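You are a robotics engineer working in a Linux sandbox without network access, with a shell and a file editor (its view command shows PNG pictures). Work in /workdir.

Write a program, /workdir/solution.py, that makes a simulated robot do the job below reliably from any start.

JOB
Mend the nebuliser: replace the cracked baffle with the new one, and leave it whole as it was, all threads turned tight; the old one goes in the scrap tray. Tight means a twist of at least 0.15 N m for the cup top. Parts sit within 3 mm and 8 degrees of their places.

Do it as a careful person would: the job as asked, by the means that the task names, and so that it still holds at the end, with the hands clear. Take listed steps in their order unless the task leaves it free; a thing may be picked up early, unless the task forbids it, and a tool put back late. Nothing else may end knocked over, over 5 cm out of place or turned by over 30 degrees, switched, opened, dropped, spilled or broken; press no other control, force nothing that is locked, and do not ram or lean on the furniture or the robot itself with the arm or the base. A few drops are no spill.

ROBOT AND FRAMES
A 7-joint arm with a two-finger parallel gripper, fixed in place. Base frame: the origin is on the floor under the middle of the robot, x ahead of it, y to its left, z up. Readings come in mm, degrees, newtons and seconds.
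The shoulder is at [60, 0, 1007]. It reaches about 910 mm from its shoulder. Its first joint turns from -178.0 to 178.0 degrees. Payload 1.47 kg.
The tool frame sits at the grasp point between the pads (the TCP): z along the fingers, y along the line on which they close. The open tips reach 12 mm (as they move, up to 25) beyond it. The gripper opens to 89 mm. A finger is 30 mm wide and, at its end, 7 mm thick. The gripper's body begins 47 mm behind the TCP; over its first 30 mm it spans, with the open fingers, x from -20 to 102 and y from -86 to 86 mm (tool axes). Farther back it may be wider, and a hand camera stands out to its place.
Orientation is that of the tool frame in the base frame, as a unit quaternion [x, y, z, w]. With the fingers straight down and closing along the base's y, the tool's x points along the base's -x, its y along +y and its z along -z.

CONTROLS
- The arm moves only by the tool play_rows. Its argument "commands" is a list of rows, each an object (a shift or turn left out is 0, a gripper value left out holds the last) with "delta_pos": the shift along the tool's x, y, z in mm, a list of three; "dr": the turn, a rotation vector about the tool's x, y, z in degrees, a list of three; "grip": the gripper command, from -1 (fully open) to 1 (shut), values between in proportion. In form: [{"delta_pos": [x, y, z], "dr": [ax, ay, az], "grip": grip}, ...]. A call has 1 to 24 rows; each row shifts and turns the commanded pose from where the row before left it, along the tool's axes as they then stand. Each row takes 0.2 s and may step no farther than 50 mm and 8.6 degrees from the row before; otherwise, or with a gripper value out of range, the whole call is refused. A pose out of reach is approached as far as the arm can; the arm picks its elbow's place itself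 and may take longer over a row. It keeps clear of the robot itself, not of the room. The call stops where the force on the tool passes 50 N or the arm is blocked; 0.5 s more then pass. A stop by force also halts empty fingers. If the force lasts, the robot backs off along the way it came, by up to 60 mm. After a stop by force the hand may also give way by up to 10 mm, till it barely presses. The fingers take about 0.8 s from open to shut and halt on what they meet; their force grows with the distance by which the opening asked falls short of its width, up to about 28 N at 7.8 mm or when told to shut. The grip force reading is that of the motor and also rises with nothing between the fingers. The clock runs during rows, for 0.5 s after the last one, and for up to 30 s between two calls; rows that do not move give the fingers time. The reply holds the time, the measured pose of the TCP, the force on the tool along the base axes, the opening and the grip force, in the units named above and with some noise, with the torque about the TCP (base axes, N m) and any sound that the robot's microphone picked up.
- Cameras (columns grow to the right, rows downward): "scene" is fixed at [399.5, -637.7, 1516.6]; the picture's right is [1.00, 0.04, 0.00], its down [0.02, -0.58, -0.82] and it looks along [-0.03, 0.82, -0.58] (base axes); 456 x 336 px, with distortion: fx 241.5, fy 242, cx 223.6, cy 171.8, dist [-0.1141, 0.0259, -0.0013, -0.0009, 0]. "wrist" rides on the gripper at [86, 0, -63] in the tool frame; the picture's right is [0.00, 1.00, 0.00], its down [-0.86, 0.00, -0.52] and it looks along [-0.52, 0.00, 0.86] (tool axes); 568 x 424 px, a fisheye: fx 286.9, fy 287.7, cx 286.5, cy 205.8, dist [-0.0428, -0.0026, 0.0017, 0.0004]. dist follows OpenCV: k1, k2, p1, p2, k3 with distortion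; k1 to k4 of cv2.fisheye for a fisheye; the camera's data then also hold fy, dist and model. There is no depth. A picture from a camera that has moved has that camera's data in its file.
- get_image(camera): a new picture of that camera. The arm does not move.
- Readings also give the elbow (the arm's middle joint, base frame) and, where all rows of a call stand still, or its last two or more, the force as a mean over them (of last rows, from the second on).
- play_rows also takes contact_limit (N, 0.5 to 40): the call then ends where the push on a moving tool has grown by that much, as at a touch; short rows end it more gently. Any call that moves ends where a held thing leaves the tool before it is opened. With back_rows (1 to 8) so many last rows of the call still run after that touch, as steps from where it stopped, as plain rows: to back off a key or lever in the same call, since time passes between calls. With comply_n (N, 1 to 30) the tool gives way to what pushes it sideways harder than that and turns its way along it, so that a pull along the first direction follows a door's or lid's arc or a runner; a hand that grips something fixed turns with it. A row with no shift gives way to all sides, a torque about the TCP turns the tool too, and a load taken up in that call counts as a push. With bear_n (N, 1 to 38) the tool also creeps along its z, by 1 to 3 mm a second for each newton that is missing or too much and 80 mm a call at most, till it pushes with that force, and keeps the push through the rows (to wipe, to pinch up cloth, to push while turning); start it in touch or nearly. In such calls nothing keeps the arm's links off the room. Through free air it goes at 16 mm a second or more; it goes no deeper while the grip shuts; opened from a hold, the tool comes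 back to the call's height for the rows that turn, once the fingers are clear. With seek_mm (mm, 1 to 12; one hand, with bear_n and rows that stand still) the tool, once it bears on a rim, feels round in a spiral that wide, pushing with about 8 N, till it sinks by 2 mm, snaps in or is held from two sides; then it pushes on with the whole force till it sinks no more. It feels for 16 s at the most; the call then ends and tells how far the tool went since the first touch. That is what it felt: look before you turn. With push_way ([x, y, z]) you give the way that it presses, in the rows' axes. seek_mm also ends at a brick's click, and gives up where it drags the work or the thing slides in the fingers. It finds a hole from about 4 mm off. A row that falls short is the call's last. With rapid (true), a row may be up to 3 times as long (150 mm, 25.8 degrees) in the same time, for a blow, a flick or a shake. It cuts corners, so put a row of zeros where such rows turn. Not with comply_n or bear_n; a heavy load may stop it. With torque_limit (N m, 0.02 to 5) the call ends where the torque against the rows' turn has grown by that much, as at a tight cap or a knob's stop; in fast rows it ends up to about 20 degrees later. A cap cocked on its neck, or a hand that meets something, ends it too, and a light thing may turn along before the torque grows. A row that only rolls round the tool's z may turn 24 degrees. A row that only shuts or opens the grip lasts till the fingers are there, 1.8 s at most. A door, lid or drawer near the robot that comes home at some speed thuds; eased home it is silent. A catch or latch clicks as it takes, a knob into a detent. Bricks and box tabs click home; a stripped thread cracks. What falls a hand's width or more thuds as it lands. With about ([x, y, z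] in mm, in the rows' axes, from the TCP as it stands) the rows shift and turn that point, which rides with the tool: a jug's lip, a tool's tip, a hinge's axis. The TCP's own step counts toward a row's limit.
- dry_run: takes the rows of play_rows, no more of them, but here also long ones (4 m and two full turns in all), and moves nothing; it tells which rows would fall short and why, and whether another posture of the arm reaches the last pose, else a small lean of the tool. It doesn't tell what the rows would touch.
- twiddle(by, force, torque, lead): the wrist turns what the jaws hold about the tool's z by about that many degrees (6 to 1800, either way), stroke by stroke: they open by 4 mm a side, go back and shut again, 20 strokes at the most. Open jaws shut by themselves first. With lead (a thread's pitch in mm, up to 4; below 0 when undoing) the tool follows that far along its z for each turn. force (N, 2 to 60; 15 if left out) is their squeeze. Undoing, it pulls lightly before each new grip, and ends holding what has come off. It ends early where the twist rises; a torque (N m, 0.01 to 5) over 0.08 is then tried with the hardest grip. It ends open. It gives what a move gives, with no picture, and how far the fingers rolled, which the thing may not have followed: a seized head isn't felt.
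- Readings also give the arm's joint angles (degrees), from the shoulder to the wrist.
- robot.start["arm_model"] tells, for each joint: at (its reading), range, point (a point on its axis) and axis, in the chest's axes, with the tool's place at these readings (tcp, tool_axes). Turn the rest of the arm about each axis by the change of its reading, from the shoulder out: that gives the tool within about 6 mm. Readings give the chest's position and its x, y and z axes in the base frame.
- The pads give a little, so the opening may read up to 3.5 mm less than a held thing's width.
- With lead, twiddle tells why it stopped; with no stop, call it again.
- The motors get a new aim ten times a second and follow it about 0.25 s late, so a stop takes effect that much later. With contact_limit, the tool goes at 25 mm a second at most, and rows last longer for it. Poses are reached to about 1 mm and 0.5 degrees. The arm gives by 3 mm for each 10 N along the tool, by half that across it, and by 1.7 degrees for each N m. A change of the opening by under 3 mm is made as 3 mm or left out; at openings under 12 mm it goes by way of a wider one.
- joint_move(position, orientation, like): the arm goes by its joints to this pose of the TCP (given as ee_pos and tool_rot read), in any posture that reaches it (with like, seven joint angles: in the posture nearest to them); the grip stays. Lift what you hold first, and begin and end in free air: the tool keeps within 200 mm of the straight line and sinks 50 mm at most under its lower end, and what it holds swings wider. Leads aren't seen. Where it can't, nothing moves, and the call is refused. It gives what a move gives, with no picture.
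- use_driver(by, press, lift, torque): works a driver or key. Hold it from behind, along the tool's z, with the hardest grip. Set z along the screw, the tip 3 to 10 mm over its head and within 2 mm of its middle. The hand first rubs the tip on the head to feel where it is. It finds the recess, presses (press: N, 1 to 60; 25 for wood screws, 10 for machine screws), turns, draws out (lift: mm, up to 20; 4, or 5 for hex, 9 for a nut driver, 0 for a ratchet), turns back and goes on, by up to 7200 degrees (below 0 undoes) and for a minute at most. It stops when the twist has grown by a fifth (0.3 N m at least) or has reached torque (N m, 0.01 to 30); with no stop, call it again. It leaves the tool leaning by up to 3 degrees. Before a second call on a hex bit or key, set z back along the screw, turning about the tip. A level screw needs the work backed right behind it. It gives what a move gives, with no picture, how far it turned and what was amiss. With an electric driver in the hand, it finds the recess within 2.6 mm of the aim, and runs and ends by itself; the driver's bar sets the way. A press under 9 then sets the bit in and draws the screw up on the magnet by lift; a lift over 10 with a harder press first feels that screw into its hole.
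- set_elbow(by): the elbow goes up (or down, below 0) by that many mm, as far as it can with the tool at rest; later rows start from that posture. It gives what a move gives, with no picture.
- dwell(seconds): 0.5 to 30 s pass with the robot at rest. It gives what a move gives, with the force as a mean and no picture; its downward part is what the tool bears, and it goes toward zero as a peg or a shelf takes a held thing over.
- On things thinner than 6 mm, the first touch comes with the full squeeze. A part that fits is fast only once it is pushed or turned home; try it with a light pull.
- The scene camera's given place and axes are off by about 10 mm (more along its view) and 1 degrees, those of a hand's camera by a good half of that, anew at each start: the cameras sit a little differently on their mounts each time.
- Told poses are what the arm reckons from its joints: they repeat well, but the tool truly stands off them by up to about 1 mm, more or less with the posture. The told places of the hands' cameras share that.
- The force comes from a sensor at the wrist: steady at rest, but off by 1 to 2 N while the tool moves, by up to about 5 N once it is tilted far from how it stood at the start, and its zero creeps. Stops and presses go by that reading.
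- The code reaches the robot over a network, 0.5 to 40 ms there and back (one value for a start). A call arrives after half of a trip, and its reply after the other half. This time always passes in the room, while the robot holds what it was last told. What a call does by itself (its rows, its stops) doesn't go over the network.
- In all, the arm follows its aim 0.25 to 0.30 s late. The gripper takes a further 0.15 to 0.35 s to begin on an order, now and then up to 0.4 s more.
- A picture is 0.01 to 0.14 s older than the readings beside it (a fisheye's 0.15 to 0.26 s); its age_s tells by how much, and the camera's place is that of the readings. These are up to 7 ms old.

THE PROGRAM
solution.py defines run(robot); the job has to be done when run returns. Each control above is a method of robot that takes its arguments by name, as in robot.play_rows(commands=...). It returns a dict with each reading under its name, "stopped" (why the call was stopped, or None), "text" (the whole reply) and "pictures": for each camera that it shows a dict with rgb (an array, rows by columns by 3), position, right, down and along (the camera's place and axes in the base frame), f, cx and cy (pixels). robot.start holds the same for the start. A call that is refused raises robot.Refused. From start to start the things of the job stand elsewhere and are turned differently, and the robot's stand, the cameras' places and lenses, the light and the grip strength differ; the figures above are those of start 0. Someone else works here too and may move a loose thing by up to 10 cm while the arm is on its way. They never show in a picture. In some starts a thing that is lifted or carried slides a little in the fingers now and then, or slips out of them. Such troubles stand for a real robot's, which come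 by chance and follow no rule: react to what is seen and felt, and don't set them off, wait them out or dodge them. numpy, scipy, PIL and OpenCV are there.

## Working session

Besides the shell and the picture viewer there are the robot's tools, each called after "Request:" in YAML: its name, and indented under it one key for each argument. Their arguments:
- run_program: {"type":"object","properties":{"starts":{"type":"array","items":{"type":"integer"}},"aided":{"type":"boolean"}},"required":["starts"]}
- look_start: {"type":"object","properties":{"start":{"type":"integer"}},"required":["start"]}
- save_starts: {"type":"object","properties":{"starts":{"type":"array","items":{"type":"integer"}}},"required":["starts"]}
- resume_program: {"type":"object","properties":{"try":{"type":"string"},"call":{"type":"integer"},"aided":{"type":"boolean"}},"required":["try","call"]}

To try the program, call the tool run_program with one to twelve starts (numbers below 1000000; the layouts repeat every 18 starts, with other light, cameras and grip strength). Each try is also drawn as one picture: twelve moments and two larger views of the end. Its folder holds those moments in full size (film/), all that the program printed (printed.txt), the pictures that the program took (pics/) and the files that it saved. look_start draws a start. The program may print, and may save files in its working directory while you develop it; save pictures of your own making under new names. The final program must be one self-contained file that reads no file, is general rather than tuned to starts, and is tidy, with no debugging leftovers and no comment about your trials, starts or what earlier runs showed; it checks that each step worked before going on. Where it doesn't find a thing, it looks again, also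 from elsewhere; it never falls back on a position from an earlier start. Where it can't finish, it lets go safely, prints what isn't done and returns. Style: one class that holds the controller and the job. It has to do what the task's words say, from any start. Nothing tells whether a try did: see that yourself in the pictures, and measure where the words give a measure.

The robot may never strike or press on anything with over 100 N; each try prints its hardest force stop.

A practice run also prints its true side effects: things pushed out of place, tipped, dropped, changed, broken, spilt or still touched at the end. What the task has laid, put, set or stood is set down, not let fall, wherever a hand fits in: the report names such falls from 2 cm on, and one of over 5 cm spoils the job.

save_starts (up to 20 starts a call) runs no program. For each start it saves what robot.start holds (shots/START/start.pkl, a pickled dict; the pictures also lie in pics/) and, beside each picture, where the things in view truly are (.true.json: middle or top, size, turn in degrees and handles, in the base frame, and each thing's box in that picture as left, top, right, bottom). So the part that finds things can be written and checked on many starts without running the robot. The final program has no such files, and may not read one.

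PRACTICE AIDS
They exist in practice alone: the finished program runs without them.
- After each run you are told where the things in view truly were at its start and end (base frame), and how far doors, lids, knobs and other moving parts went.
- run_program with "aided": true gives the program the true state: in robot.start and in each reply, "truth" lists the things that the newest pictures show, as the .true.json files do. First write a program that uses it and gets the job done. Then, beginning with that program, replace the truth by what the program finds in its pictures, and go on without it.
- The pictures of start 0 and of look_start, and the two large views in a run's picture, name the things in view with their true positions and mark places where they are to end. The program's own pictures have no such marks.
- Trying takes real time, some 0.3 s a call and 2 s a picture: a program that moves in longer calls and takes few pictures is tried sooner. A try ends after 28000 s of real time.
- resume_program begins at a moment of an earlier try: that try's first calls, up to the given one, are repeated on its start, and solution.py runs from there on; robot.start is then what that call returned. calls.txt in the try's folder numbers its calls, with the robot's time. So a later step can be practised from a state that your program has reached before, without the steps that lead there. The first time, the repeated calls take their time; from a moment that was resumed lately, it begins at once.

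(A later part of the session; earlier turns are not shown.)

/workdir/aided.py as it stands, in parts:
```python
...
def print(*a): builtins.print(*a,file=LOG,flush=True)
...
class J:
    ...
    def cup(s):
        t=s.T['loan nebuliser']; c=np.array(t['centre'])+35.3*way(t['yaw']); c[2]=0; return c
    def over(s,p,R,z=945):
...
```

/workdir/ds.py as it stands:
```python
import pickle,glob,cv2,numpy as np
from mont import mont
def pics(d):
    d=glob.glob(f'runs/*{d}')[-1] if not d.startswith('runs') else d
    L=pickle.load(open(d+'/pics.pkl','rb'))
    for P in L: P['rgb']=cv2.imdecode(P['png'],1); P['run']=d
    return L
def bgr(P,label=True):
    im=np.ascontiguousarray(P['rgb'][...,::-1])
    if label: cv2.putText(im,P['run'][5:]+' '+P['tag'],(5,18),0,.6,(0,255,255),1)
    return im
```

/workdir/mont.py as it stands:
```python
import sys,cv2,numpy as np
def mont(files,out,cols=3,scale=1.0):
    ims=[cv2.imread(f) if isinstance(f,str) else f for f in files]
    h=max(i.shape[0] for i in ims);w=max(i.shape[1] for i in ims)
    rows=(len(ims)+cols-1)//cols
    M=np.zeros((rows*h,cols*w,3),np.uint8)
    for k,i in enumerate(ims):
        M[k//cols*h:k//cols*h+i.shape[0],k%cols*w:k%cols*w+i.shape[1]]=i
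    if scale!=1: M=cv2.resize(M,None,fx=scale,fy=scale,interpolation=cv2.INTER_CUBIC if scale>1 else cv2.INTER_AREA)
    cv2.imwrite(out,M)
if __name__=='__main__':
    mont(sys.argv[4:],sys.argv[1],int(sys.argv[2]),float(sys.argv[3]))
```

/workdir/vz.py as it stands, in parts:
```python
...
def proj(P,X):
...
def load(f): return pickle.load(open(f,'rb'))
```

View /workdir/pics/m.png

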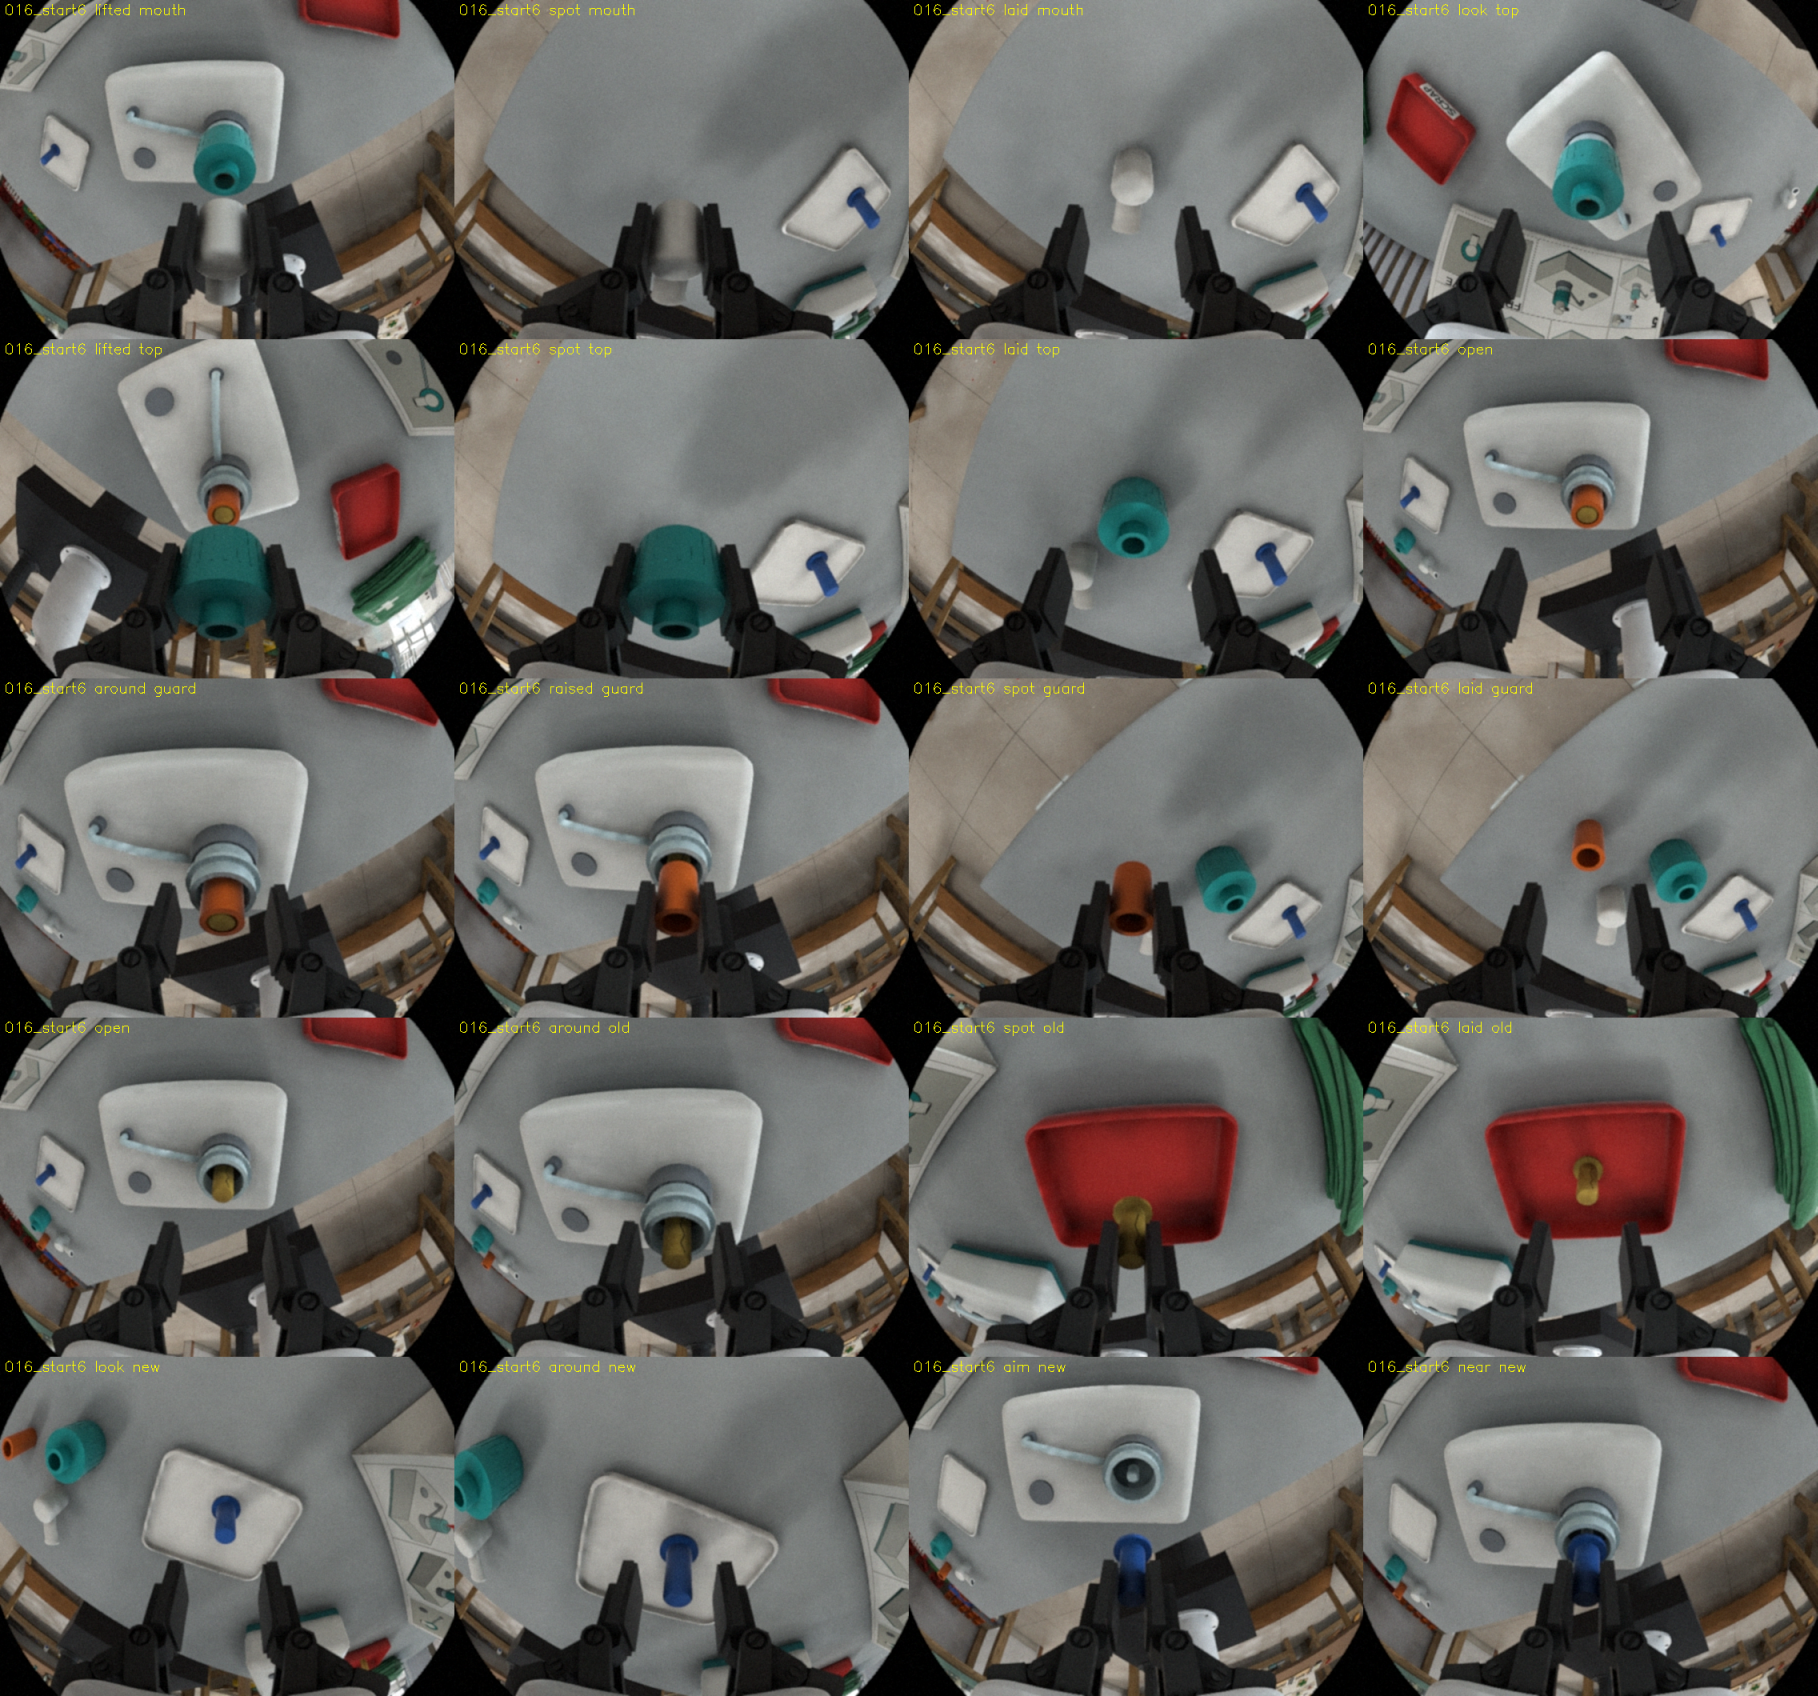

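```bash
cd /workdir && for s in 8 13 6 7 11 14 15; do echo == $s; grep -v "stops so far" runs/016_start$s/log.txt | cut -c1-170 | awk '/in hand aim mouth/{f=1} f' | grep -v "^END" | head -14; done
python - <<'E'
import glob,re,numpy as np
for f in sorted(glob.glob('runs/01[4-6]*/log.txt')):
    prev=None
    for l in open(f):
        m=re.match(r'  in hand (\w+) (\w+) (\w+) \[(.*)\] (\S+) (\S+) (\S+)',l)
        if m:
            v=np.array([float(x) for x in m[4].split()]+[float(m[5]),float(m[6])])
            if prev and prev[0]==m[3] and m[1]!='pressed':
                d=v-prev[1]
                if abs(d[:3]).max()>1.5 or abs(d[3])>1.5 or abs((d[4]+180)%360-180)>3: print(f[5:17],prev[2],m[1],m[3],d.round(1),m[7])
            prev=(m[3],v,m[1])
E
```

```text
== 8
  in hand aim mouth mouth [-11.2   0.3  10.3] 0 -90 26.8
  in hand near mouth mouth [-11.5   0.8   9.6] 0 -90 26.8
try 0 891.1 [ 0.1 -0.3  0.8]
try 1 891.1 [ 0.  -0.5  0.8]
try 2 891.1 [ 0.1 -0.5  1. ]
try 3 888.9 [ 0.  -0.5  1.6]
press 886.9 [-1.4 -0.2 10.5] -0.0
  in hand pressed mouth mouth [-11.2   0.1   9.9] 0 -90 26.8
  # 254 337.4 [518.9 -90.  917.6] 50.1 ['heard: thud']
  # 255 338.3 [517.5 -89.9 954.1] 50.1 ['heard: thud']
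top at 908.7
push 16 890.5 [-2.6  0.3 15.7]
push 22 890.5 [-0.2  0.  21.1]
push 28 890.4 [-1.8 -0.7 27.3]
== 13
  in hand aim mouth mouth [-11.6  -0.1   9.2] 0 -89 26.8
  in hand near mouth mouth [-11.8   0.    8.9] 0 -89 26.8
try 0 888.6 [ 0.  -1.   0.3]
press 886.0 [-1.1 -0.4 10.7] 0.2
  in hand pressed mouth mouth [-10.7   0.4   7.9] 4 -89 26.8
  # 235 340.0 [502.   24.4 916. ] 50.0 ['heard: thud']
  # 236 340.9 [500.5  24.1 952.8] 50.0 ['heard: thud']
top at 907.7
push 16 890.3 [-1.4 -1.3 14.5]
push 22 890.2 [-0.6 -0.7 21.9]
push 28 890.1 [-1.  -1.1 27.3]
push 33 890.1 [-0.2 -0.6 32.9]
push 38 890.0 [ 0.  -0.6 37.4]
== 6
  in hand aim mouth mouth [-11.3  -0.1   9.4] 1 -90 26.8
  in hand near mouth mouth [-11.9  -0.3   9.2] 0 -90 26.8
try 0 888.9 [0.  0.2 0.4]
press 883.1 [-1.7  1.3 11.2] 0.1
  in hand pressed mouth mouth [-11.2   0.1   8. ] 3 -91 26.8
top at 918.0
  # 235 331.6 [427.1 -93.2 937.6] 0.0 ['heard: snap']
push 16 912.6 [-0.7  0.6  8.6]
== 7
  in hand aim mouth mouth [-11.7   0.5   9.5] 0 -90 26.9
  in hand near mouth mouth [-11.1   0.2   9.8] 0 -90 26.9
try 0 889.1 [-0.4  0.3 -0.3]
press 883.8 [-3.4  2.  11.4] 0.0
  in hand pressed mouth mouth [-11.6   0.3   8.8] 0 -90 26.9
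top at 917.5
push 16 916.5 [-1.7 -0.3 14.6]
  # 251 345.1 [ 581.  -119.3  936.8] 0.0 ['heard: snap']
push 22 911.8 [-4.8  1.3 21.9]
== 11
  in hand aim mouth mouth [-12.5  -0.1   9.8] 1 -89 26.9
  in hand near mouth mouth [-12.4  -0.7   8.9] 0 -89 26.9
try 0 890.2 [-0.2 -0.4  0.7]
try 1 890.3 [ 0.  -0.1  0.7]
try 2 890.1 [0.  0.2 0.9]
try 3 890.4 [-0.4 -0.1  0.7]
try 4 890.3 [ 0.2 -0.1  1.2]
try 5 888.7 [ 0.  -0.1  0.5]
press 883.6 [-2.8 -0.3 11.8] -0.2
  in hand pressed mouth mouth [-11.9  -0.7   9.6] 0 -89 26.9
top at 917.7
push 16 916.7 [-2.2 -0.2 14.6]
  # 259 360.2 [550.6 -26.6 937.2] 0.0 ['heard: snap']
push 22 912.2 [-2.9 -1.2 21.1]
== 14
  in hand aim mouth mouth [-12.4  -0.5   9.3] 0 -89 26.7
  in hand near mouth mouth [-12.   -0.3   9.7] 0 -89 26.7
try 0 888.7 [-0.1 -0.1  0.6]
press 884.1 [-1.9  0.2  9.9] 0.0
  in hand pressed mouth mouth [-12.3  -0.5   9. ] 0 -89 26.7
top at 918.1
push 16 916.9 [-1.9  0.5 14.8]
push 22 916.2 [ 0.1  0.  19.7]
push 28 912.5 [-0.9  0.1  1.3]
== 15
  in hand aim mouth mouth [-12.1  -1.    9.7] 0 -90 26.9
  in hand near mouth mouth [-12.6  -0.4   9.7] 0 -90 26.9
try 0 888.9 [0.  0.1 0.9]
press 883.9 [-1.9  0.5  9.8] -0.0
  in hand pressed mouth mouth [-12.4  -0.4   9.9] 0 -90 26.9
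top at 916.9
  # 244 348.6 [534.  -84.7 936.9] 0.0 ['heard: snap']
push 16 911.9 [-0.2  0.2  8.6]
016_start0/l held lifted mouth [-0.5 -0.1  0.8  4.   1. ] 26.9
016_start1/l lifted aim new [0.6 1.  1.9 0.  2. ] 14.5
016_start11/ lifted aim top [ 0.9  2.  -0.4  0.   0. ] 44.5
016_start12/ lifted spot mouth [ 0.  -1.6  0.5  1.  -7. ] 26.8
016_start12/ lifted spot guard [ -0.3   1.1  -0.8   0.  -10. ] 22.4
016_start12/ lifted spot old [ -0.9  -0.5   0.3   0.  -12. ] 14.3
016_start13/ raised raised guard [  0.3  -0.6  -0.2   0.  -18. ] 22.0
016_start4/l lifted spot mouth [ 0.  -0.8 -0.7  2.  -8. ] 26.9
016_start4/l raised lifted guard [ 0.2  0.4 -0.1  0.  -7. ] 22.8
016_start4/l lifted aim top [ 0.2 -0.9  9.2  0.   0. ] 43.5
016_start6/l lifted spot mouth [-0.1 -1.5 -0.2  2.  -8. ] 26.8
```

```bash
cd /workdir && python - <<'E'
import pickle
s=pickle.load(open('shots/3/start.pkl','rb'))
print(s.keys()); 
for k,v in s['arm_model'].items(): print(k,v)
for i in range(18):
    s=pickle.load(open(f'shots/{i}/start.pkl','rb')); print(i,s['ee_pos'],s['chest position'],s['joint angles'])
E
grep -h MOVED runs/016_start5/log.txt runs/016_start7/log.txt runs/016_start14/log.txt runs/015_start10/log.txt| cut -c1-150
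```

```text
dict_keys(['stopped', 'text', 'time', 'ee_pos', 'tool_rot', 'ft_force', 'ft_torque', 'width', 'grip_force', 'joint angles', 'elbow', 'chest position', 'chest axes', 'pictures', 'arm_model'])
at [79.77, -44.73, -42.35, 119.47, -28.45, 95.95, -136.28]
range [[-175.0, 175.0], [-116.0, 118.0], [-175.0, 175.0], [-3.0, 181.0], [-175.0, 175.0], [-95.0, 178.0], [-175.0, 175.0]]
point [[60.0, 0.0, 0.0], [60.0, 0.0, 0.0], [23.4, -202.9, 208.2], [63.1, -182.1, 235.5], [330.0, 21.5, 338.6], [330.0, 21.5, 338.6], [385.0, 73.9, 241.6]]
axis [[0.0, 0.0, 1.0], [-0.9841, 0.1776, 0.0], [-0.125, -0.6925, 0.7105], [-0.6423, 0.6023, 0.4741], [0.7198, 0.6864, 0.1032], [-0.6901, 0.7237, 0.0002], [-0.0005, -0.0002, -1.0]]
slides [False, False, False, False, False, False, False]
tcp [384.9, 73.9, 91.8]
tool_axes [[-1.0, 0.0014, 0.0005], [0.0014, 1.0, -0.0002], [-0.0005, -0.0002, -1.0]]
0 [386.5, -62.4, 1154.9] [-0.0, -0.1, 1007.1] [-34.8, -26.8, 16.6, 110.1, 7.5, 95.7, 160.9]
1 [379.9, -264.9, 1076.0] [0.2, 0.0, 1006.9] [-36.3, -12.4, -2.9, 112.2, -0.7, 80.2, 141.0]
2 [462.3, 251.3, 1127.2] [0.1, 0.0, 1007.1] [30.3, 0.5, 1.7, 90.0, 0.0, 89.5, -148.0]
3 [384.8, 73.8, 1098.9] [0.1, 0.2, 1007.1] [79.8, -44.7, -42.3, 119.5, -28.5, 96.0, -136.3]
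4 [390.0, 37.5, 1161.4] [0.1, -0.1, 1007.0] [89.3, -48.9, -43.2, 105.9, -33.3, 110.3, -135.3]
5 [361.3, -73.4, 1089.0] [-0.2, 0.1, 1007.0] [-110.9, -73.6, 41.9, 120.5, 46.5, 118.1, 109.8]
6 [363.6, -287.1, 1106.1] [0.2, -0.0, 1007.0] [-28.3, -11.7, -13.3, 106.2, -2.6, 85.1, 139.0]
7 [415.3, 203.9, 1065.4] [-0.1, -0.2, 1006.9] [65.3, -16.0, -30.6, 114.8, -8.2, 79.2, -142.8]
8 [363.2, 79.8, 1158.3] [-0.1, 0.0, 1007.0] [70.9, -38.6, -33.4, 111.0, -20.5, 101.8, -140.8]
9 [383.4, 371.5, 1091.9] [0.1, -0.1, 1007.0] [48.9, 3.0, 0.1, 92.9, 0.1, 84.1, -131.1]
10 [389.3, -186.0, 1128.0] [0.1, 0.1, 1007.0] [-38.2, -18.3, 7.0, 108.9, 2.2, 89.3, 148.3]
11 [354.5, -307.1, 1084.3] [-0.1, -0.0, 1006.9] [-47.0, -10.3, 0.7, 108.7, 0.1, 81.6, 133.8]
12 [369.9, 385.1, 1080.0] [0.0, -0.1, 1007.1] [50.6, 3.1, 0.6, 94.7, 0.0, 82.2, -128.8]
13 [340.1, 244.5, 1143.2] [-0.2, -0.1, 1007.0] [44.3, -18.7, -2.5, 106.8, -0.8, 91.9, -137.9]
14 [381.0, -199.8, 1070.3] [-0.0, -0.0, 1007.0] [-38.7, -19.7, 5.6, 119.6, 1.9, 80.0, 146.3]
15 [461.3, -39.4, 1169.0] [0.1, 0.2, 1006.9] [102.1, -53.9, -52.7, 90.8, -47.2, 118.8, -143.0]
16 [442.9, -177.3, 1127.3] [-0.1, 0.2, 1007.0] [-52.1, -10.8, 23.8, 101.1, 4.4, 88.9, 151.3]
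17 [404.4, -227.6, 1127.5] [-0.1, 0.1, 1007.1] [-40.6, -11.5, 6.1, 102.7, 1.3, 88.9, 145.5]
MOVED 148.7 cup top [600.0, 469.0, 763.0] [635.0, 540.0, 763.0] -7.0 0
MOVED 153.2 cup top [636.0, 541.0, 763.0] [638.0, 545.0, 763.0] -7.0 0
MOVED 180.1 new baffle [550.0, 167.0, 764.0] [561.0, 169.0, 764.0] -24.0 0
MOVED 181.6 new baffle [561.0, 169.0, 764.0] [580.0, 173.0, 764.0] -28.0 0
MOVED 179.9 new baffle [504.0, 166.0, 764.0] [492.0, 138.0, 764.0] -93.0 0grep: runs/015_start10/log.txt: No such file or directory
```

```bash
cd /workdir && cat > m2.py <<'E'
from ds import *
from vz import proj
import sys
def way(a): return np.array([np.cos(np.radians(a)),np.sin(np.radians(a)),0])
out=[]
for d in sys.argv[1].split(','):
    L=pics(d)
    for tag in sys.argv[2].split(','):
        Q=[P for P in L if P['tag']==tag]
        if not Q: continue
        P=Q[0]; t=P['known']['loan nebuliser']; c=np.array(t['centre'])+35.3*way(t['yaw']); c[2]=842
        u=proj(P,c)[0].astype(int); im=bgr(P,0)[max(0,u[1]-70):u[1]+70,u[0]-70:u[0]+70]
        im=cv2.resize(im,None,fx=3,fy=3,interpolation=cv2.INTER_CUBIC); cv2.putText(im,d+' '+tag,(5,18),0,.6,(0,255,255),1); out.append(im)
mont(out,'pics/m.png',cols=4)
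E
python m2.py 015_start10,015_start16,015_start9,016_start7 "aim new,near new,aim top"
```

```text
(no output)
```

View /workdir/pics/m.png

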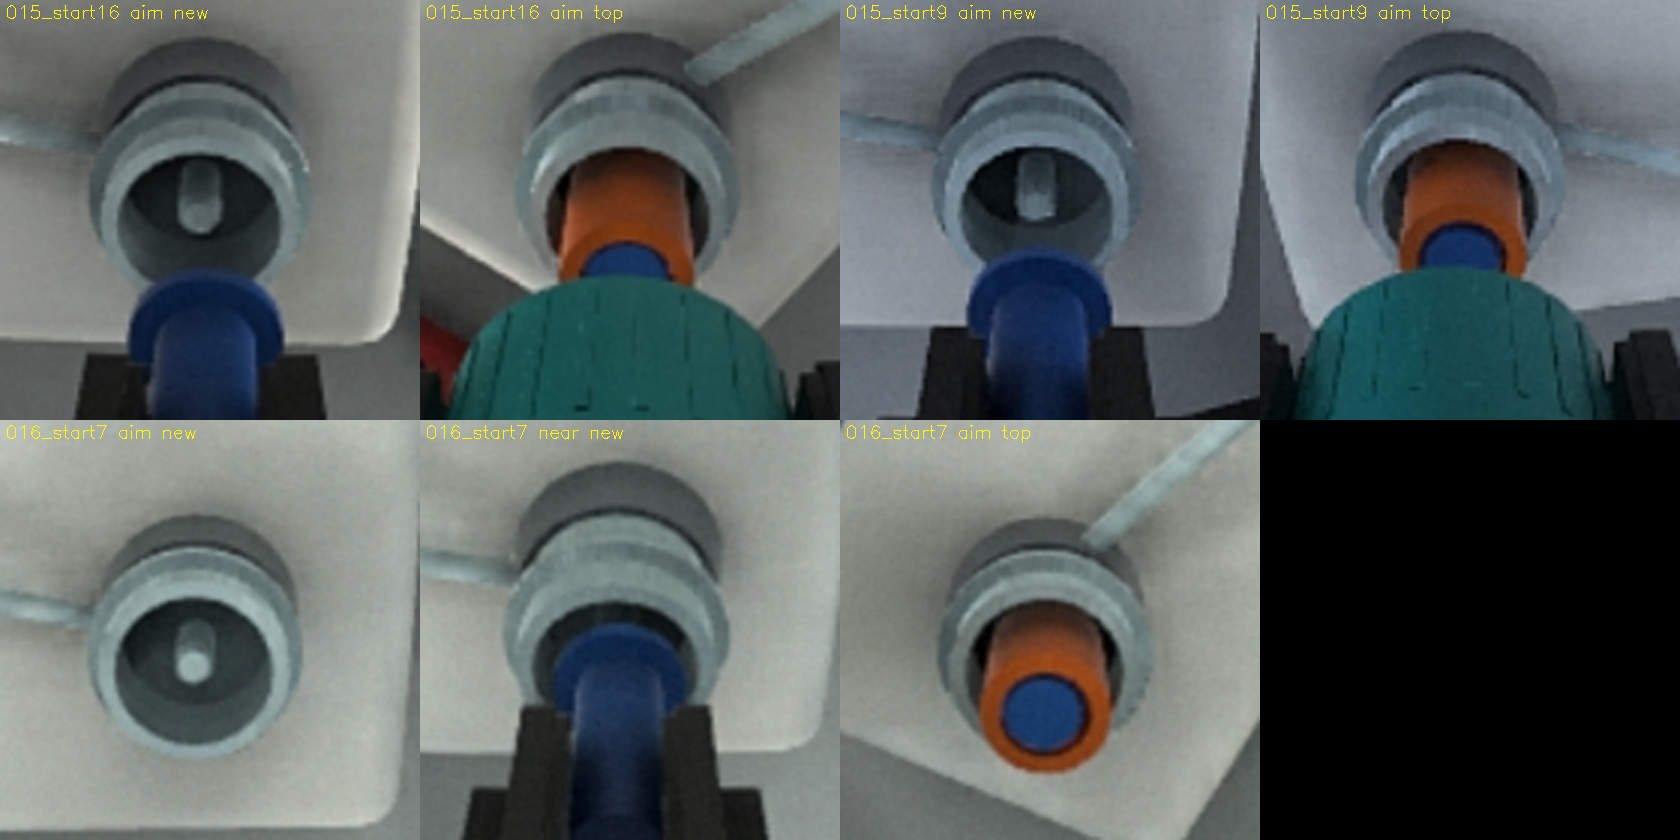

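```bash
cd /workdir && cat > t0.py <<'E'
from ds import *
from vz import proj
import glob
NAMES=dict(mouth='mouthpiece',top='cup top',guard='spray guard',old='cracked baffle',new='new baffle')
for d in sorted(glob.glob('runs/01[4-6]*')):
    L=pics(d); S=L[0]
    g=np.median(S['rgb'][160:300,110:460].reshape(-1,3),0); s=f'{d[5:]:12} {g.astype(int)}'; g=g/g.mean()
    for tag,part,dz in (('laid top','top',0),('spot top','top',0),('laid guard','guard',0),('laid old','old',0),('look old','old',15),('look new','new',0),('spot old','tray',0)):
        Q=[P for P in L if P['tag']==tag]
        if not Q: s+=' |    -       '; continue
        P=Q[0]; c=np.array(P['known'][NAMES[part]]['centre']) if part!='tray' else np.array(P['known']['scrap tray inside']['top'])+[20,20,0]
        u=proj(P,c+[0,0,dz])[0].astype(int); v=np.median((P['rgb']/g)[u[1]-6:u[1]+7,u[0]-6:u[0]+7].reshape(-1,3),0)
        a,b=v[0]-(v[1]+v[2])/2,(v[1]-v[2])*.866
        s+=f' |{np.degrees(np.arctan2(b,a)):4.0f} {np.hypot(a,b)/v.max():.2f} {v.max():3.0f}'
    print(s)
P=L[3]; print({k:v for k,v in P.items() if k not in('png','rgb','truth','known')})
for k,v in P['known'].items(): print(v)
E
python t0.py | cut -c1-420
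```

```text
014_start2   [125 130 126] | 179 0.85  78 | 180 0.82  58 |  18 0.69 147 |  40 0.57 113 |  42 0.55 151 |-140 0.57 114 |   1 0.75 131
015_start10  [206 205 203] | 180 0.81 115 | 179 0.72 108 |  17 0.64 188 |  35 0.60 144 |  42 0.55 201 |-138 0.47 175 |   1 0.75 191
015_start16  [98 99 95] |-179 0.83  81 |-179 0.83  56 |  20 0.69 102 |  40 0.57  94 |  43 0.54 116 |-141 0.59  80 |   0 0.77  79
015_start3   [117 111 102] |-176 0.77 101 |-177 0.81  64 |  19 0.61  81 |  39 0.58  80 |  46 0.54  93 |-139 0.55  87 |   1 0.77 105
015_start9   [ 95 103 111] | 180 0.85  73 | 179 0.84  50 |  11 0.84  34 |  41 0.57  94 |  40 0.56 101 |-142 0.59  95 |   1 0.78 103
016_start0   [115 111 103] |-178 0.83  89 |-178 0.82  64 |  17 0.69 104 |  39 0.58  87 |  43 0.53 136 |-139 0.56 111 |   1 0.76 116
016_start1   [117 118 116] | 179 0.88  60 |-179 0.77  63 |  18 0.69 157 |  37 0.59 110 |  41 0.57 128 |-140 0.55 105 |   1 0.77 149
016_start11  [149 140 130] | 180 0.73 120 | 179 0.64 111 |  17 0.63 120 |  33 0.60  98 |  43 0.55 120 |-137 0.49 114 |   1 0.75 151
016_start12  [149 157 155] | 179 0.74 104 | 178 0.78  79 |  16 0.65 153 |  34 0.61 105 |  42 0.55 145 |-139 0.52 129 |   2 0.75 145
016_start13  [132 130 126] | 178 0.81  73 | 180 0.78  54 |  16 0.69 139 |  35 0.60  91 |  41 0.56 138 |-138 0.52 106 |   1 0.71 108
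016_start14  [136 132 129] | 178 0.80  99 | 178 0.81  56 |  14 0.81  43 |  42 0.55 156 |  41 0.54 128 |-139 0.51 107 |   1 0.73 135
016_start15  [114 118 118] | 179 0.74  82 | 180 0.88  43 |  11 0.84  51 |  43 0.57 120 |  27 0.22 122 |-141 0.65 133 |   1 0.78 130
016_start4   [101  95  91] | 180 0.78  64 | 178 0.79  43 |  18 0.65  97 |  29 0.66  59 |  46 0.46  52 |-138 0.41  84 |   2 0.78 102
016_start5   [ 98 103  99] | 178 0.82  69 | 178 0.77  56 |  19 0.66 122 |  35 0.64  72 |  44 0.52 112 |-132 0.34 115 |   1 0.75  97
016_start6   [117 119 118] | 178 0.75  80 | 179 0.76  66 |  17 0.68 117 |  33 0.60  82 |  43 0.54 134 |-139 0.50  93 |   1 0.74 146
016_start7   [120 127 123] |-180 0.80  71 | 179 0.86  45 |  17 0.62 105 |  29 0.63  75 |  41 0.55 115 |-138 0.48 105 |   1 0.76 142
016_start8   [126 115 109] | 178 0.82  67 | 179 0.77  59 |  18 0.66 125 |  37 0.61  92 |  43 0.55 107 |-139 0.50 108 |   1 0.77 120
{'position': array([ 551.2, -170.2, 1008.1]), 'right': array([-0.9379, -0.347 , -0.0017]), 'down': array([-0.2975,  0.8015,  0.5187]), 'along': array([-0.1786,  0.4871, -0.8549]), 'f': 286.9, 'cx': 286.5, 'cy': 205.8, 'fy': 287.7, 'dist': array([-0.0428, -0.0026,  0.0017,  0.0004]), 'model': 'fisheye', 'age_s': 0.245, 'ee': array([520.9, -89.6, 944.5]), 'R': array([[ 0.34797012, -0.93750419, -0.00164186],
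       [-0.93750419, -0.34797212,  0.00114191],
       [-0.00164186,  0.00114191, -0.999998  ]]), 'width': 88.8, 'tag': 'cal', 'held': None, 'time': 13.5, 'run': 'runs/016_start8'}
{'name': 'loan nebuliser', 'centre': [527.0, -55.0, 797.0], 'size': [180.0, 130.0, 114.0], 'yaw': -100.0, 'tilt': 0, 'foot_top_z': [740.0, 854.0]}
{'name': 'new baffle', 'centre': [611.0, 155.0, 764.0], 'size': [24.0, 24.0, 40.0], 'yaw': 134.0, 'tilt': 0, 'foot_top_z': [744.0, 784.0]}
{'name': 'cup top', 'centre': [521.0, -90.0, 868.0], 'size': [45.0, 45.0, 46.0], 'yaw': -100.0, 'tilt': 0, 'foot_top_z': [845.0, 891.0]}
{'name': 'mouthpiece', 'centre': [509.0, -87.0, 898.0], 'size': [27.0, 51.0, 39.0], 'yaw': -100.0, 'tilt': 0, 'foot_top_z': [879.0, 918.0]}
{'name': 'scrap tray inside', 'top': [607.0, -301.0, 744.0], 'size': [124.0, 94.0], 'yaw': -67.0}
{'name': 'white spares tray', 'centre': [637.0, 144.0, 744.0], 'size': [120.0, 100.0, 9.0], 'yaw': -92.0, 'tilt': 0, 'foot_top_z': [740.0, 749.0]}
{'name': 'scrap tray', 'centre': [607.0, -301.0, 755.0], 'size': [140.0, 110.0, 30.0], 'yaw': -67.0, 'tilt': 0, 'foot_top_z': [740.0, 770.0]}
{'name': 'nebuliser leaflet', 'centre': [863.0, -157.0, 873.0], 'size': [420.0, 193.0, 265.0], 'yaw': -98.0, 'tilt': 0, 'foot_top_z': [740.0, 1005.0]}
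```

```bash
cd /workdir && cat > vis.py <<'E'
from types import SimpleNamespace as Record

import cv2
import numpy as np
from scipy.spatial import ConvexHull
from scipy.spatial.transform import Rotation

UP = np.array([0.0, 0.0, 1.0])
FLAT = np.array([1.0, 1.0, 0.0])


def turn(vector):
    return Rotation.from_rotvec(vector, degrees=True).as_matrix()


def way(degrees):
    return turn(UP * degrees)[:, 0]


def bearing(vector):
    return np.degrees(np.arctan2(vector[1], vector[0]))


def wrap(degrees):
    return (degrees + 180) % 360 - 180


def unit(vectors):
    return vectors / np.linalg.norm(vectors, axis=-1, keepdims=True)


def turned(*profile):
    rings = [profile[-1]]
    for a, b in zip(profile, profile[1:]):
        rings.extend(np.linspace(a, b, int(np.ceil((b[1] - a[1]) / 2)), endpoint=False))
    angles = np.radians(np.arange(0, 360, 6))
    return np.array([(r * np.cos(a), r * np.sin(a), z) for r, z in rings for a in angles])


def make_view(picture, gains):
    rgb = cv2.GaussianBlur((picture['rgb'] / gains).astype(np.float32), (0, 0), 0.7)
    axes = np.column_stack([picture['right'], picture['down'], picture['along']])
    return Record(rgb=rgb, told=(np.array(picture['position'], float), axes), maps={},
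                  focal=np.array([picture['f'], picture['fy']]), centre=np.array([picture['cx'], picture['cy']]),
                  lens=np.poly1d([*picture['dist'][::-1], 1]))


def mount_view(view, mount):
    eye, axes = view.told
    view.eye, view.axes = eye + axes @ mount[:3], axes @ turn(mount[3:])
    return view


def project(view, points):
    d = (points - view.eye) @ view.axes
    r = np.hypot(d[..., 0], d[..., 1]) + 1e-9
    angle = np.arctan2(r, d[..., 2])
    return view.centre + view.focal * d[..., :2] * (angle * view.lens(angle ** 2) / r)[..., None]


def rays(view, pixels):
    d = (pixels - view.centre) / view.focal
    angle = r = np.linalg.norm(d, axis=-1, keepdims=True) + 1e-9
    for _ in range(5):
        angle = r / view.lens(angle ** 2)
    return np.concatenate([d / r * np.sin(angle), np.cos(angle)], -1) @ view.axes.T


def sample(view, image, points):
    pixels = project(view, points).astype(np.float32)
    return cv2.remap(image, pixels[..., 0], pixels[..., 1], cv2.INTER_LINEAR, borderMode=cv2.BORDER_REPLICATE)


def tint(view, colour):
    if colour not in view.maps:
        r, g, b = cv2.split(view.rgb)
        if colour in ('dark', 'white'):
            view.maps[colour] = -np.log((r + g + b) / 3 + 0.5)*2
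        else:
            hue, spread, saturation = COLOURS[colour]
            x, y = r - (g + b) / 2, (g - b) * 0.866
            off = wrap(np.degrees(np.arctan2(y, x)) - hue) / spread
            chroma = np.hypot(x, y) / (view.rgb.max(2) + KK) * (1+KK) / saturation
            view.maps[colour] = chroma * np.clip(1 - off ** 4, 0, 1)
    return view.maps[colour]

KK=0.5
COLOURS = dict(teal=(179, 22, 0.75), orange=(17, 14, 0.66), yellow=(43, 17, 0.55), blue=(221, 24, 0.52), red=(0, 12, 0.75))


def outline(view, shape, place, axes):
    ahead = unit(place + axes @ shape.pieces[0].mean(0) - view.eye)
    side = unit(np.cross(view.axes[:, 1], ahead))
    frame = np.column_stack([side, np.cross(ahead, side), ahead])
    clouds = [place + piece @ axes.T for piece in shape.pieces + shape.covers]
    flats = [(cloud - view.eye) @ frame for cloud in clouds]
    hulls = [ConvexHull(flat[:, :2] / flat[:, 2:]).equations for flat in flats]
    points, normals = [], []
    for i in range(len(shape.pieces)):
        gaps = flats[i] @ hulls[i].T
        keep = gaps.max(1) > -0.025
        for hull in hulls[:i] + hulls[i + 1:]:
            keep[keep] = (flats[i][keep] @ hull.T).max(1) > 0.8
        points.append(clouds[i][keep])
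        normals.append(unit(hulls[i][gaps[keep].argmax(1)]) @ frame.T)
    return np.concatenate(points), np.concatenate(normals)


def edges(view, shape, points, normals, reach):
    steps = np.arange(-reach, reach + 0.1, 0.2)
    half = max(0.5, 1.1 * np.linalg.norm(points[0] - view.eye) / view.focal[0])
    lines = points[:, None] + normals[:, None] * steps[:, None]
    image = tint(view, shape.colour)
    drop = sample(view, image, lines - half * normals[:, None]) - sample(view, image, lines + half * normals[:, None])
    if shape.colour == 'white':
        drop = abs(drop)
    best = (drop * (1 - 0.4 * (steps / reach) ** 2)).argmax(1)
    peak = drop[np.arange(len(best)), best]
    crest = np.clip(drop - 0.7 * peak[:, None], 1e-9, None) * (abs(steps - steps[best, None]) < 2 * half)
    return crest @ steps / crest.sum(1), np.clip(peak / shape.contrast - 0.5, 0, 1)


def fit(views, shape, place, axes, slack, reach=5, mount=None):
    spread = np.r_[slack, (6, 6, 6, 1, 1, 1) if mount is not None else np.zeros(6)] + 1e-4
    total = np.zeros(12)
    for reach in (reach, max(2, reach / 2), 2, 1.5, 1.5):
        rows, offsets, weights = [], [], []
        for view in views:
            points, normals = outline(view, shape, place, axes)
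            offset, weight = edges(view, shape, points, normals, reach)
            rows.append(np.hstack([normals @ axes, np.radians(np.cross(points - place, normals)) @ axes,
                                   -normals @ view.axes, -np.radians(np.cross(points - view.eye, normals)) @ view.axes]))
            offsets.append(offset)
            weights.append(weight)
        rows, offsets, weights = np.vstack(rows), np.concatenate(offsets), np.concatenate(weights)
        step = np.zeros(12)
        for scale in (1, 0.5, 0.3, 0.2, 0.2):
            trust = weights / (1 + ((offsets - rows @ step) / (scale * reach)) ** 2)
            step = np.linalg.solve(rows.T * trust @ rows + np.diag(spread ** -2.0), rows.T @ (trust * offsets) - total / spread ** 2)
        total += step
        place, axes = place + axes @ step[:3], axes @ turn(step[3:6])
        if mount is not None:
            mount = mount + step[6:]
            views = [mount_view(view, mount) for view in views]
    res = offsets - rows @ step
    return Record(place=place, axes=axes, mount=mount, match=np.mean(weights * (abs(res) < 0.8)), res=res, w=weights, points=points, normals=normals)


def shape(colour, *pieces, covers=(), contrast=0.12):
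    return Record(colour=colour, pieces=list(pieces), covers=list(covers), contrast=contrast)
E
cat > tv.py <<'E'
from ds import *
from vis import *
import vis,glob,pickle,os
NAMES=dict(mouth='mouthpiece',top='cup top',guard='spray guard',old='cracked baffle',new='new baffle')
RUNS=sorted(glob.glob('runs/01[4-6]*'))
MOUNTS=pickle.load(open('mounts.pkl','rb')) if os.path.exists('mounts.pkl') else {}
def views(d,tags=None):
    L=pics(d); g=np.median(L[0]['rgb'][160:300,110:460].reshape(-1,3),0); out=[]
    for P in L:
        if tags and P['tag'] not in tags: continue
        v=mount_view(make_view(P,g),MOUNTS.get(d,np.zeros(6))); v.P=P; v.tag=P['tag']; out.append(v)
    return out
def true(v,part):
    t=v.P['known'][NAMES[part]]; c=np.array(t['centre'])
    if part=='mouth': c=c+12*way(t['yaw']+90)
    return np.array([c[0],c[1],t['foot_top_z'][0]]),t['yaw']-90
def draw(v,sh,p,A,half=60,k=4,label=''):
    X,N=outline(v,sh,p,A); o,w=edges(v,sh,X,N,2)
    u=project(v,X); c=((u.max(0)+u.min(0))/2).astype(int); M=np.array([[k,0,k*(half-c[0])],[0,k,k*(half-c[1])]],float)
    im=cv2.warpAffine(bgr(v.P,0),M,(2*half*k,2*half*k),flags=cv2.INTER_CUBIC)
    for a,b,ww in zip(u,project(v,X+N*o[:,None]),w):
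        cv2.circle(im,tuple(np.round(M@[*a,1]).astype(int).tolist()),1,(0,255,255),-1)
        if ww>.5: cv2.circle(im,tuple(np.round(M@[*b,1]).astype(int).tolist()),1,(255,0,255),-1)
    cv2.putText(im,v.P['run'][5:]+' '+v.tag+' '+label,(5,18),0,.5,(0,255,255),1)
    return im
np.set_printoptions(precision=2,suppress=True,linewidth=200)
E
cat > t1.py <<'E'
from tv import *
import time
BODY=turned((13.5,0),(13.5,27),(11,32),(6,34))
SPOUT=turned((10,0),(10,36))@turn([0,80,0]).T+[0,0,22]
TOP=shape('teal',turned((22.4,0),(22.4,34)),covers=[BODY+34*UP,SPOUT+34*UP])
M={}
for d in RUNS:
    V=views(d,['cal','look mouth']); p,y=true(V[0],'mouth'); p[2]=845; t=time.time()
    f=fit(V,TOP,p,turn(UP*y),[30,30,0,0,0,0],reach=8,mount=np.zeros(6))
    f=fit(V,TOP,f.place,f.axes,[30,30,0,0,0,0],reach=3,mount=f.mount); M[d]=f.mount
    each=[fit([v],TOP,f.place,f.axes,[30,30,0,0,0,0]).place-f.place for v in V]
    print(d[5:],f.mount,(f.place-p)[:2],'%.2f %.2f %.2f'%(f.match,np.median(f.res),np.median(abs(f.res))),np.linalg.norm(each,axis=1))
pickle.dump(M,open('mounts.pkl','wb'))
mont([draw(v,TOP,f.place,f.axes) for v in V],'pics/m.png',3)
E
time python t1.py
```

```text
014_start2 [ 2.84  3.2   2.14 -0.06 -0.11  0.36] [ 0.36 -0.34] 0.82 -0.04 0.24 [0.49 0.34 0.04 0.4  0.09 0.3  0.  ]
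015_start10 [-3.07  1.76  3.1   0.47 -0.09 -0.14] [ 0.31 -0.71] 0.99 -0.01 0.26 [0.18 0.13 0.32 0.01 0.24 0.16]
015_start16 [ 1.5   3.03  9.01  0.09 -0.01 -0.56] [-0.19 -0.08] 0.82 -0.13 0.34 [0.68 0.39 0.32 0.26 0.07 0.09 0.79]
015_start3 [ 0.23 -4.37 -0.2   0.33  0.15  0.2 ] [-0.25 -0.39] 0.86 -0.06 0.32 [0.49 0.14 0.17 0.13 0.   0.03 0.12]
015_start9 [ 2.61  4.32 -3.48 -0.62  0.06  0.71] [-0.17  0.3 ] 0.79 -0.01 0.17 [0.29 0.1  0.09 0.16 0.05 0.21 0.  ]
016_start0 [-0.76  2.14 -7.9   0.03  0.06 -0.51] [0.53 0.07] 0.97 0.05 0.32 [0.4  0.12 0.11 0.17 0.04 0.23]
016_start1 [-3.11 -0.91  7.02 -0.77  0.4  -0.27] [ 0.61 -0.35] 0.94 -0.07 0.30 [0.57 0.15 0.18 0.38 0.2  0.04]
016_start11 [ 1.39 -6.52  3.18  0.31  0.47  0.01] [ 0.99 -0.85] 0.78 -0.05 0.21 [0.37 0.4  0.08 0.73 0.25 0.1  0.  ]
016_start12 [ 1.19 -1.94 -6.41  0.57  0.24 -0.59] [ 0.57 -0.27] 0.90 -0.06 0.28 [0.6  0.13 0.18 0.14 0.3  0.15 0.96]
016_start13 [-2.91 -1.43 -8.56  0.04  0.45  0.34] [-0.37 -0.97] 0.79 -0.05 0.28 [0.24 0.01 0.16 0.53 0.21 0.21 7.1 ]
016_start14 [ 1.97  3.13  1.58 -0.71 -0.27  0.89] [ 0.47 -0.39] 0.85 -0.04 0.22 [0.08 0.09 0.37 0.09 0.19 0.08 0.  ]
016_start15 [ 4.34  9.2   7.5  -0.16 -0.54 -0.74] [-0.56  0.09] 0.80 -0.04 0.22 [0.07 0.3  0.56 0.13 0.25 0.22 0.  ]
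016_start4 [  8.6   -2.86 -10.59  -0.28  -0.35   0.06] [0.59 0.37] 0.96 -0.04 0.25 [0.21 0.08 0.07 0.19 0.06 0.24]
016_start5 [ 9.76 -1.95 -8.64 -0.86 -0.53 -0.  ] [-0.2  -0.51] 0.93 -0.01 0.30 [0.15 0.43 0.17 0.33 0.08 0.09]
016_start6 [ 6.47 -1.27 -2.78  0.33 -0.82  0.76] [-0.02  0.05] 0.72 0.01 0.34 [1.36 0.51 0.38 0.93 0.44 0.41 2.68]
016_start7 [  3.13   0.53 -14.74   0.56  -0.25  -0.25] [0.26 0.75] 0.92 -0.05 0.28 [0.43 0.17 0.14 0.29 0.3  0.31 0.92]
016_start8 [-4.96 -0.06  4.26 -0.16  0.11 -0.69] [0.36 0.32] 0.79 -0.22 0.37 [0.78 0.17 0.1  0.21 0.17 0.19 2.22]
real	0m9.615s
user	0m9.568s
sys	0m0.216s
```

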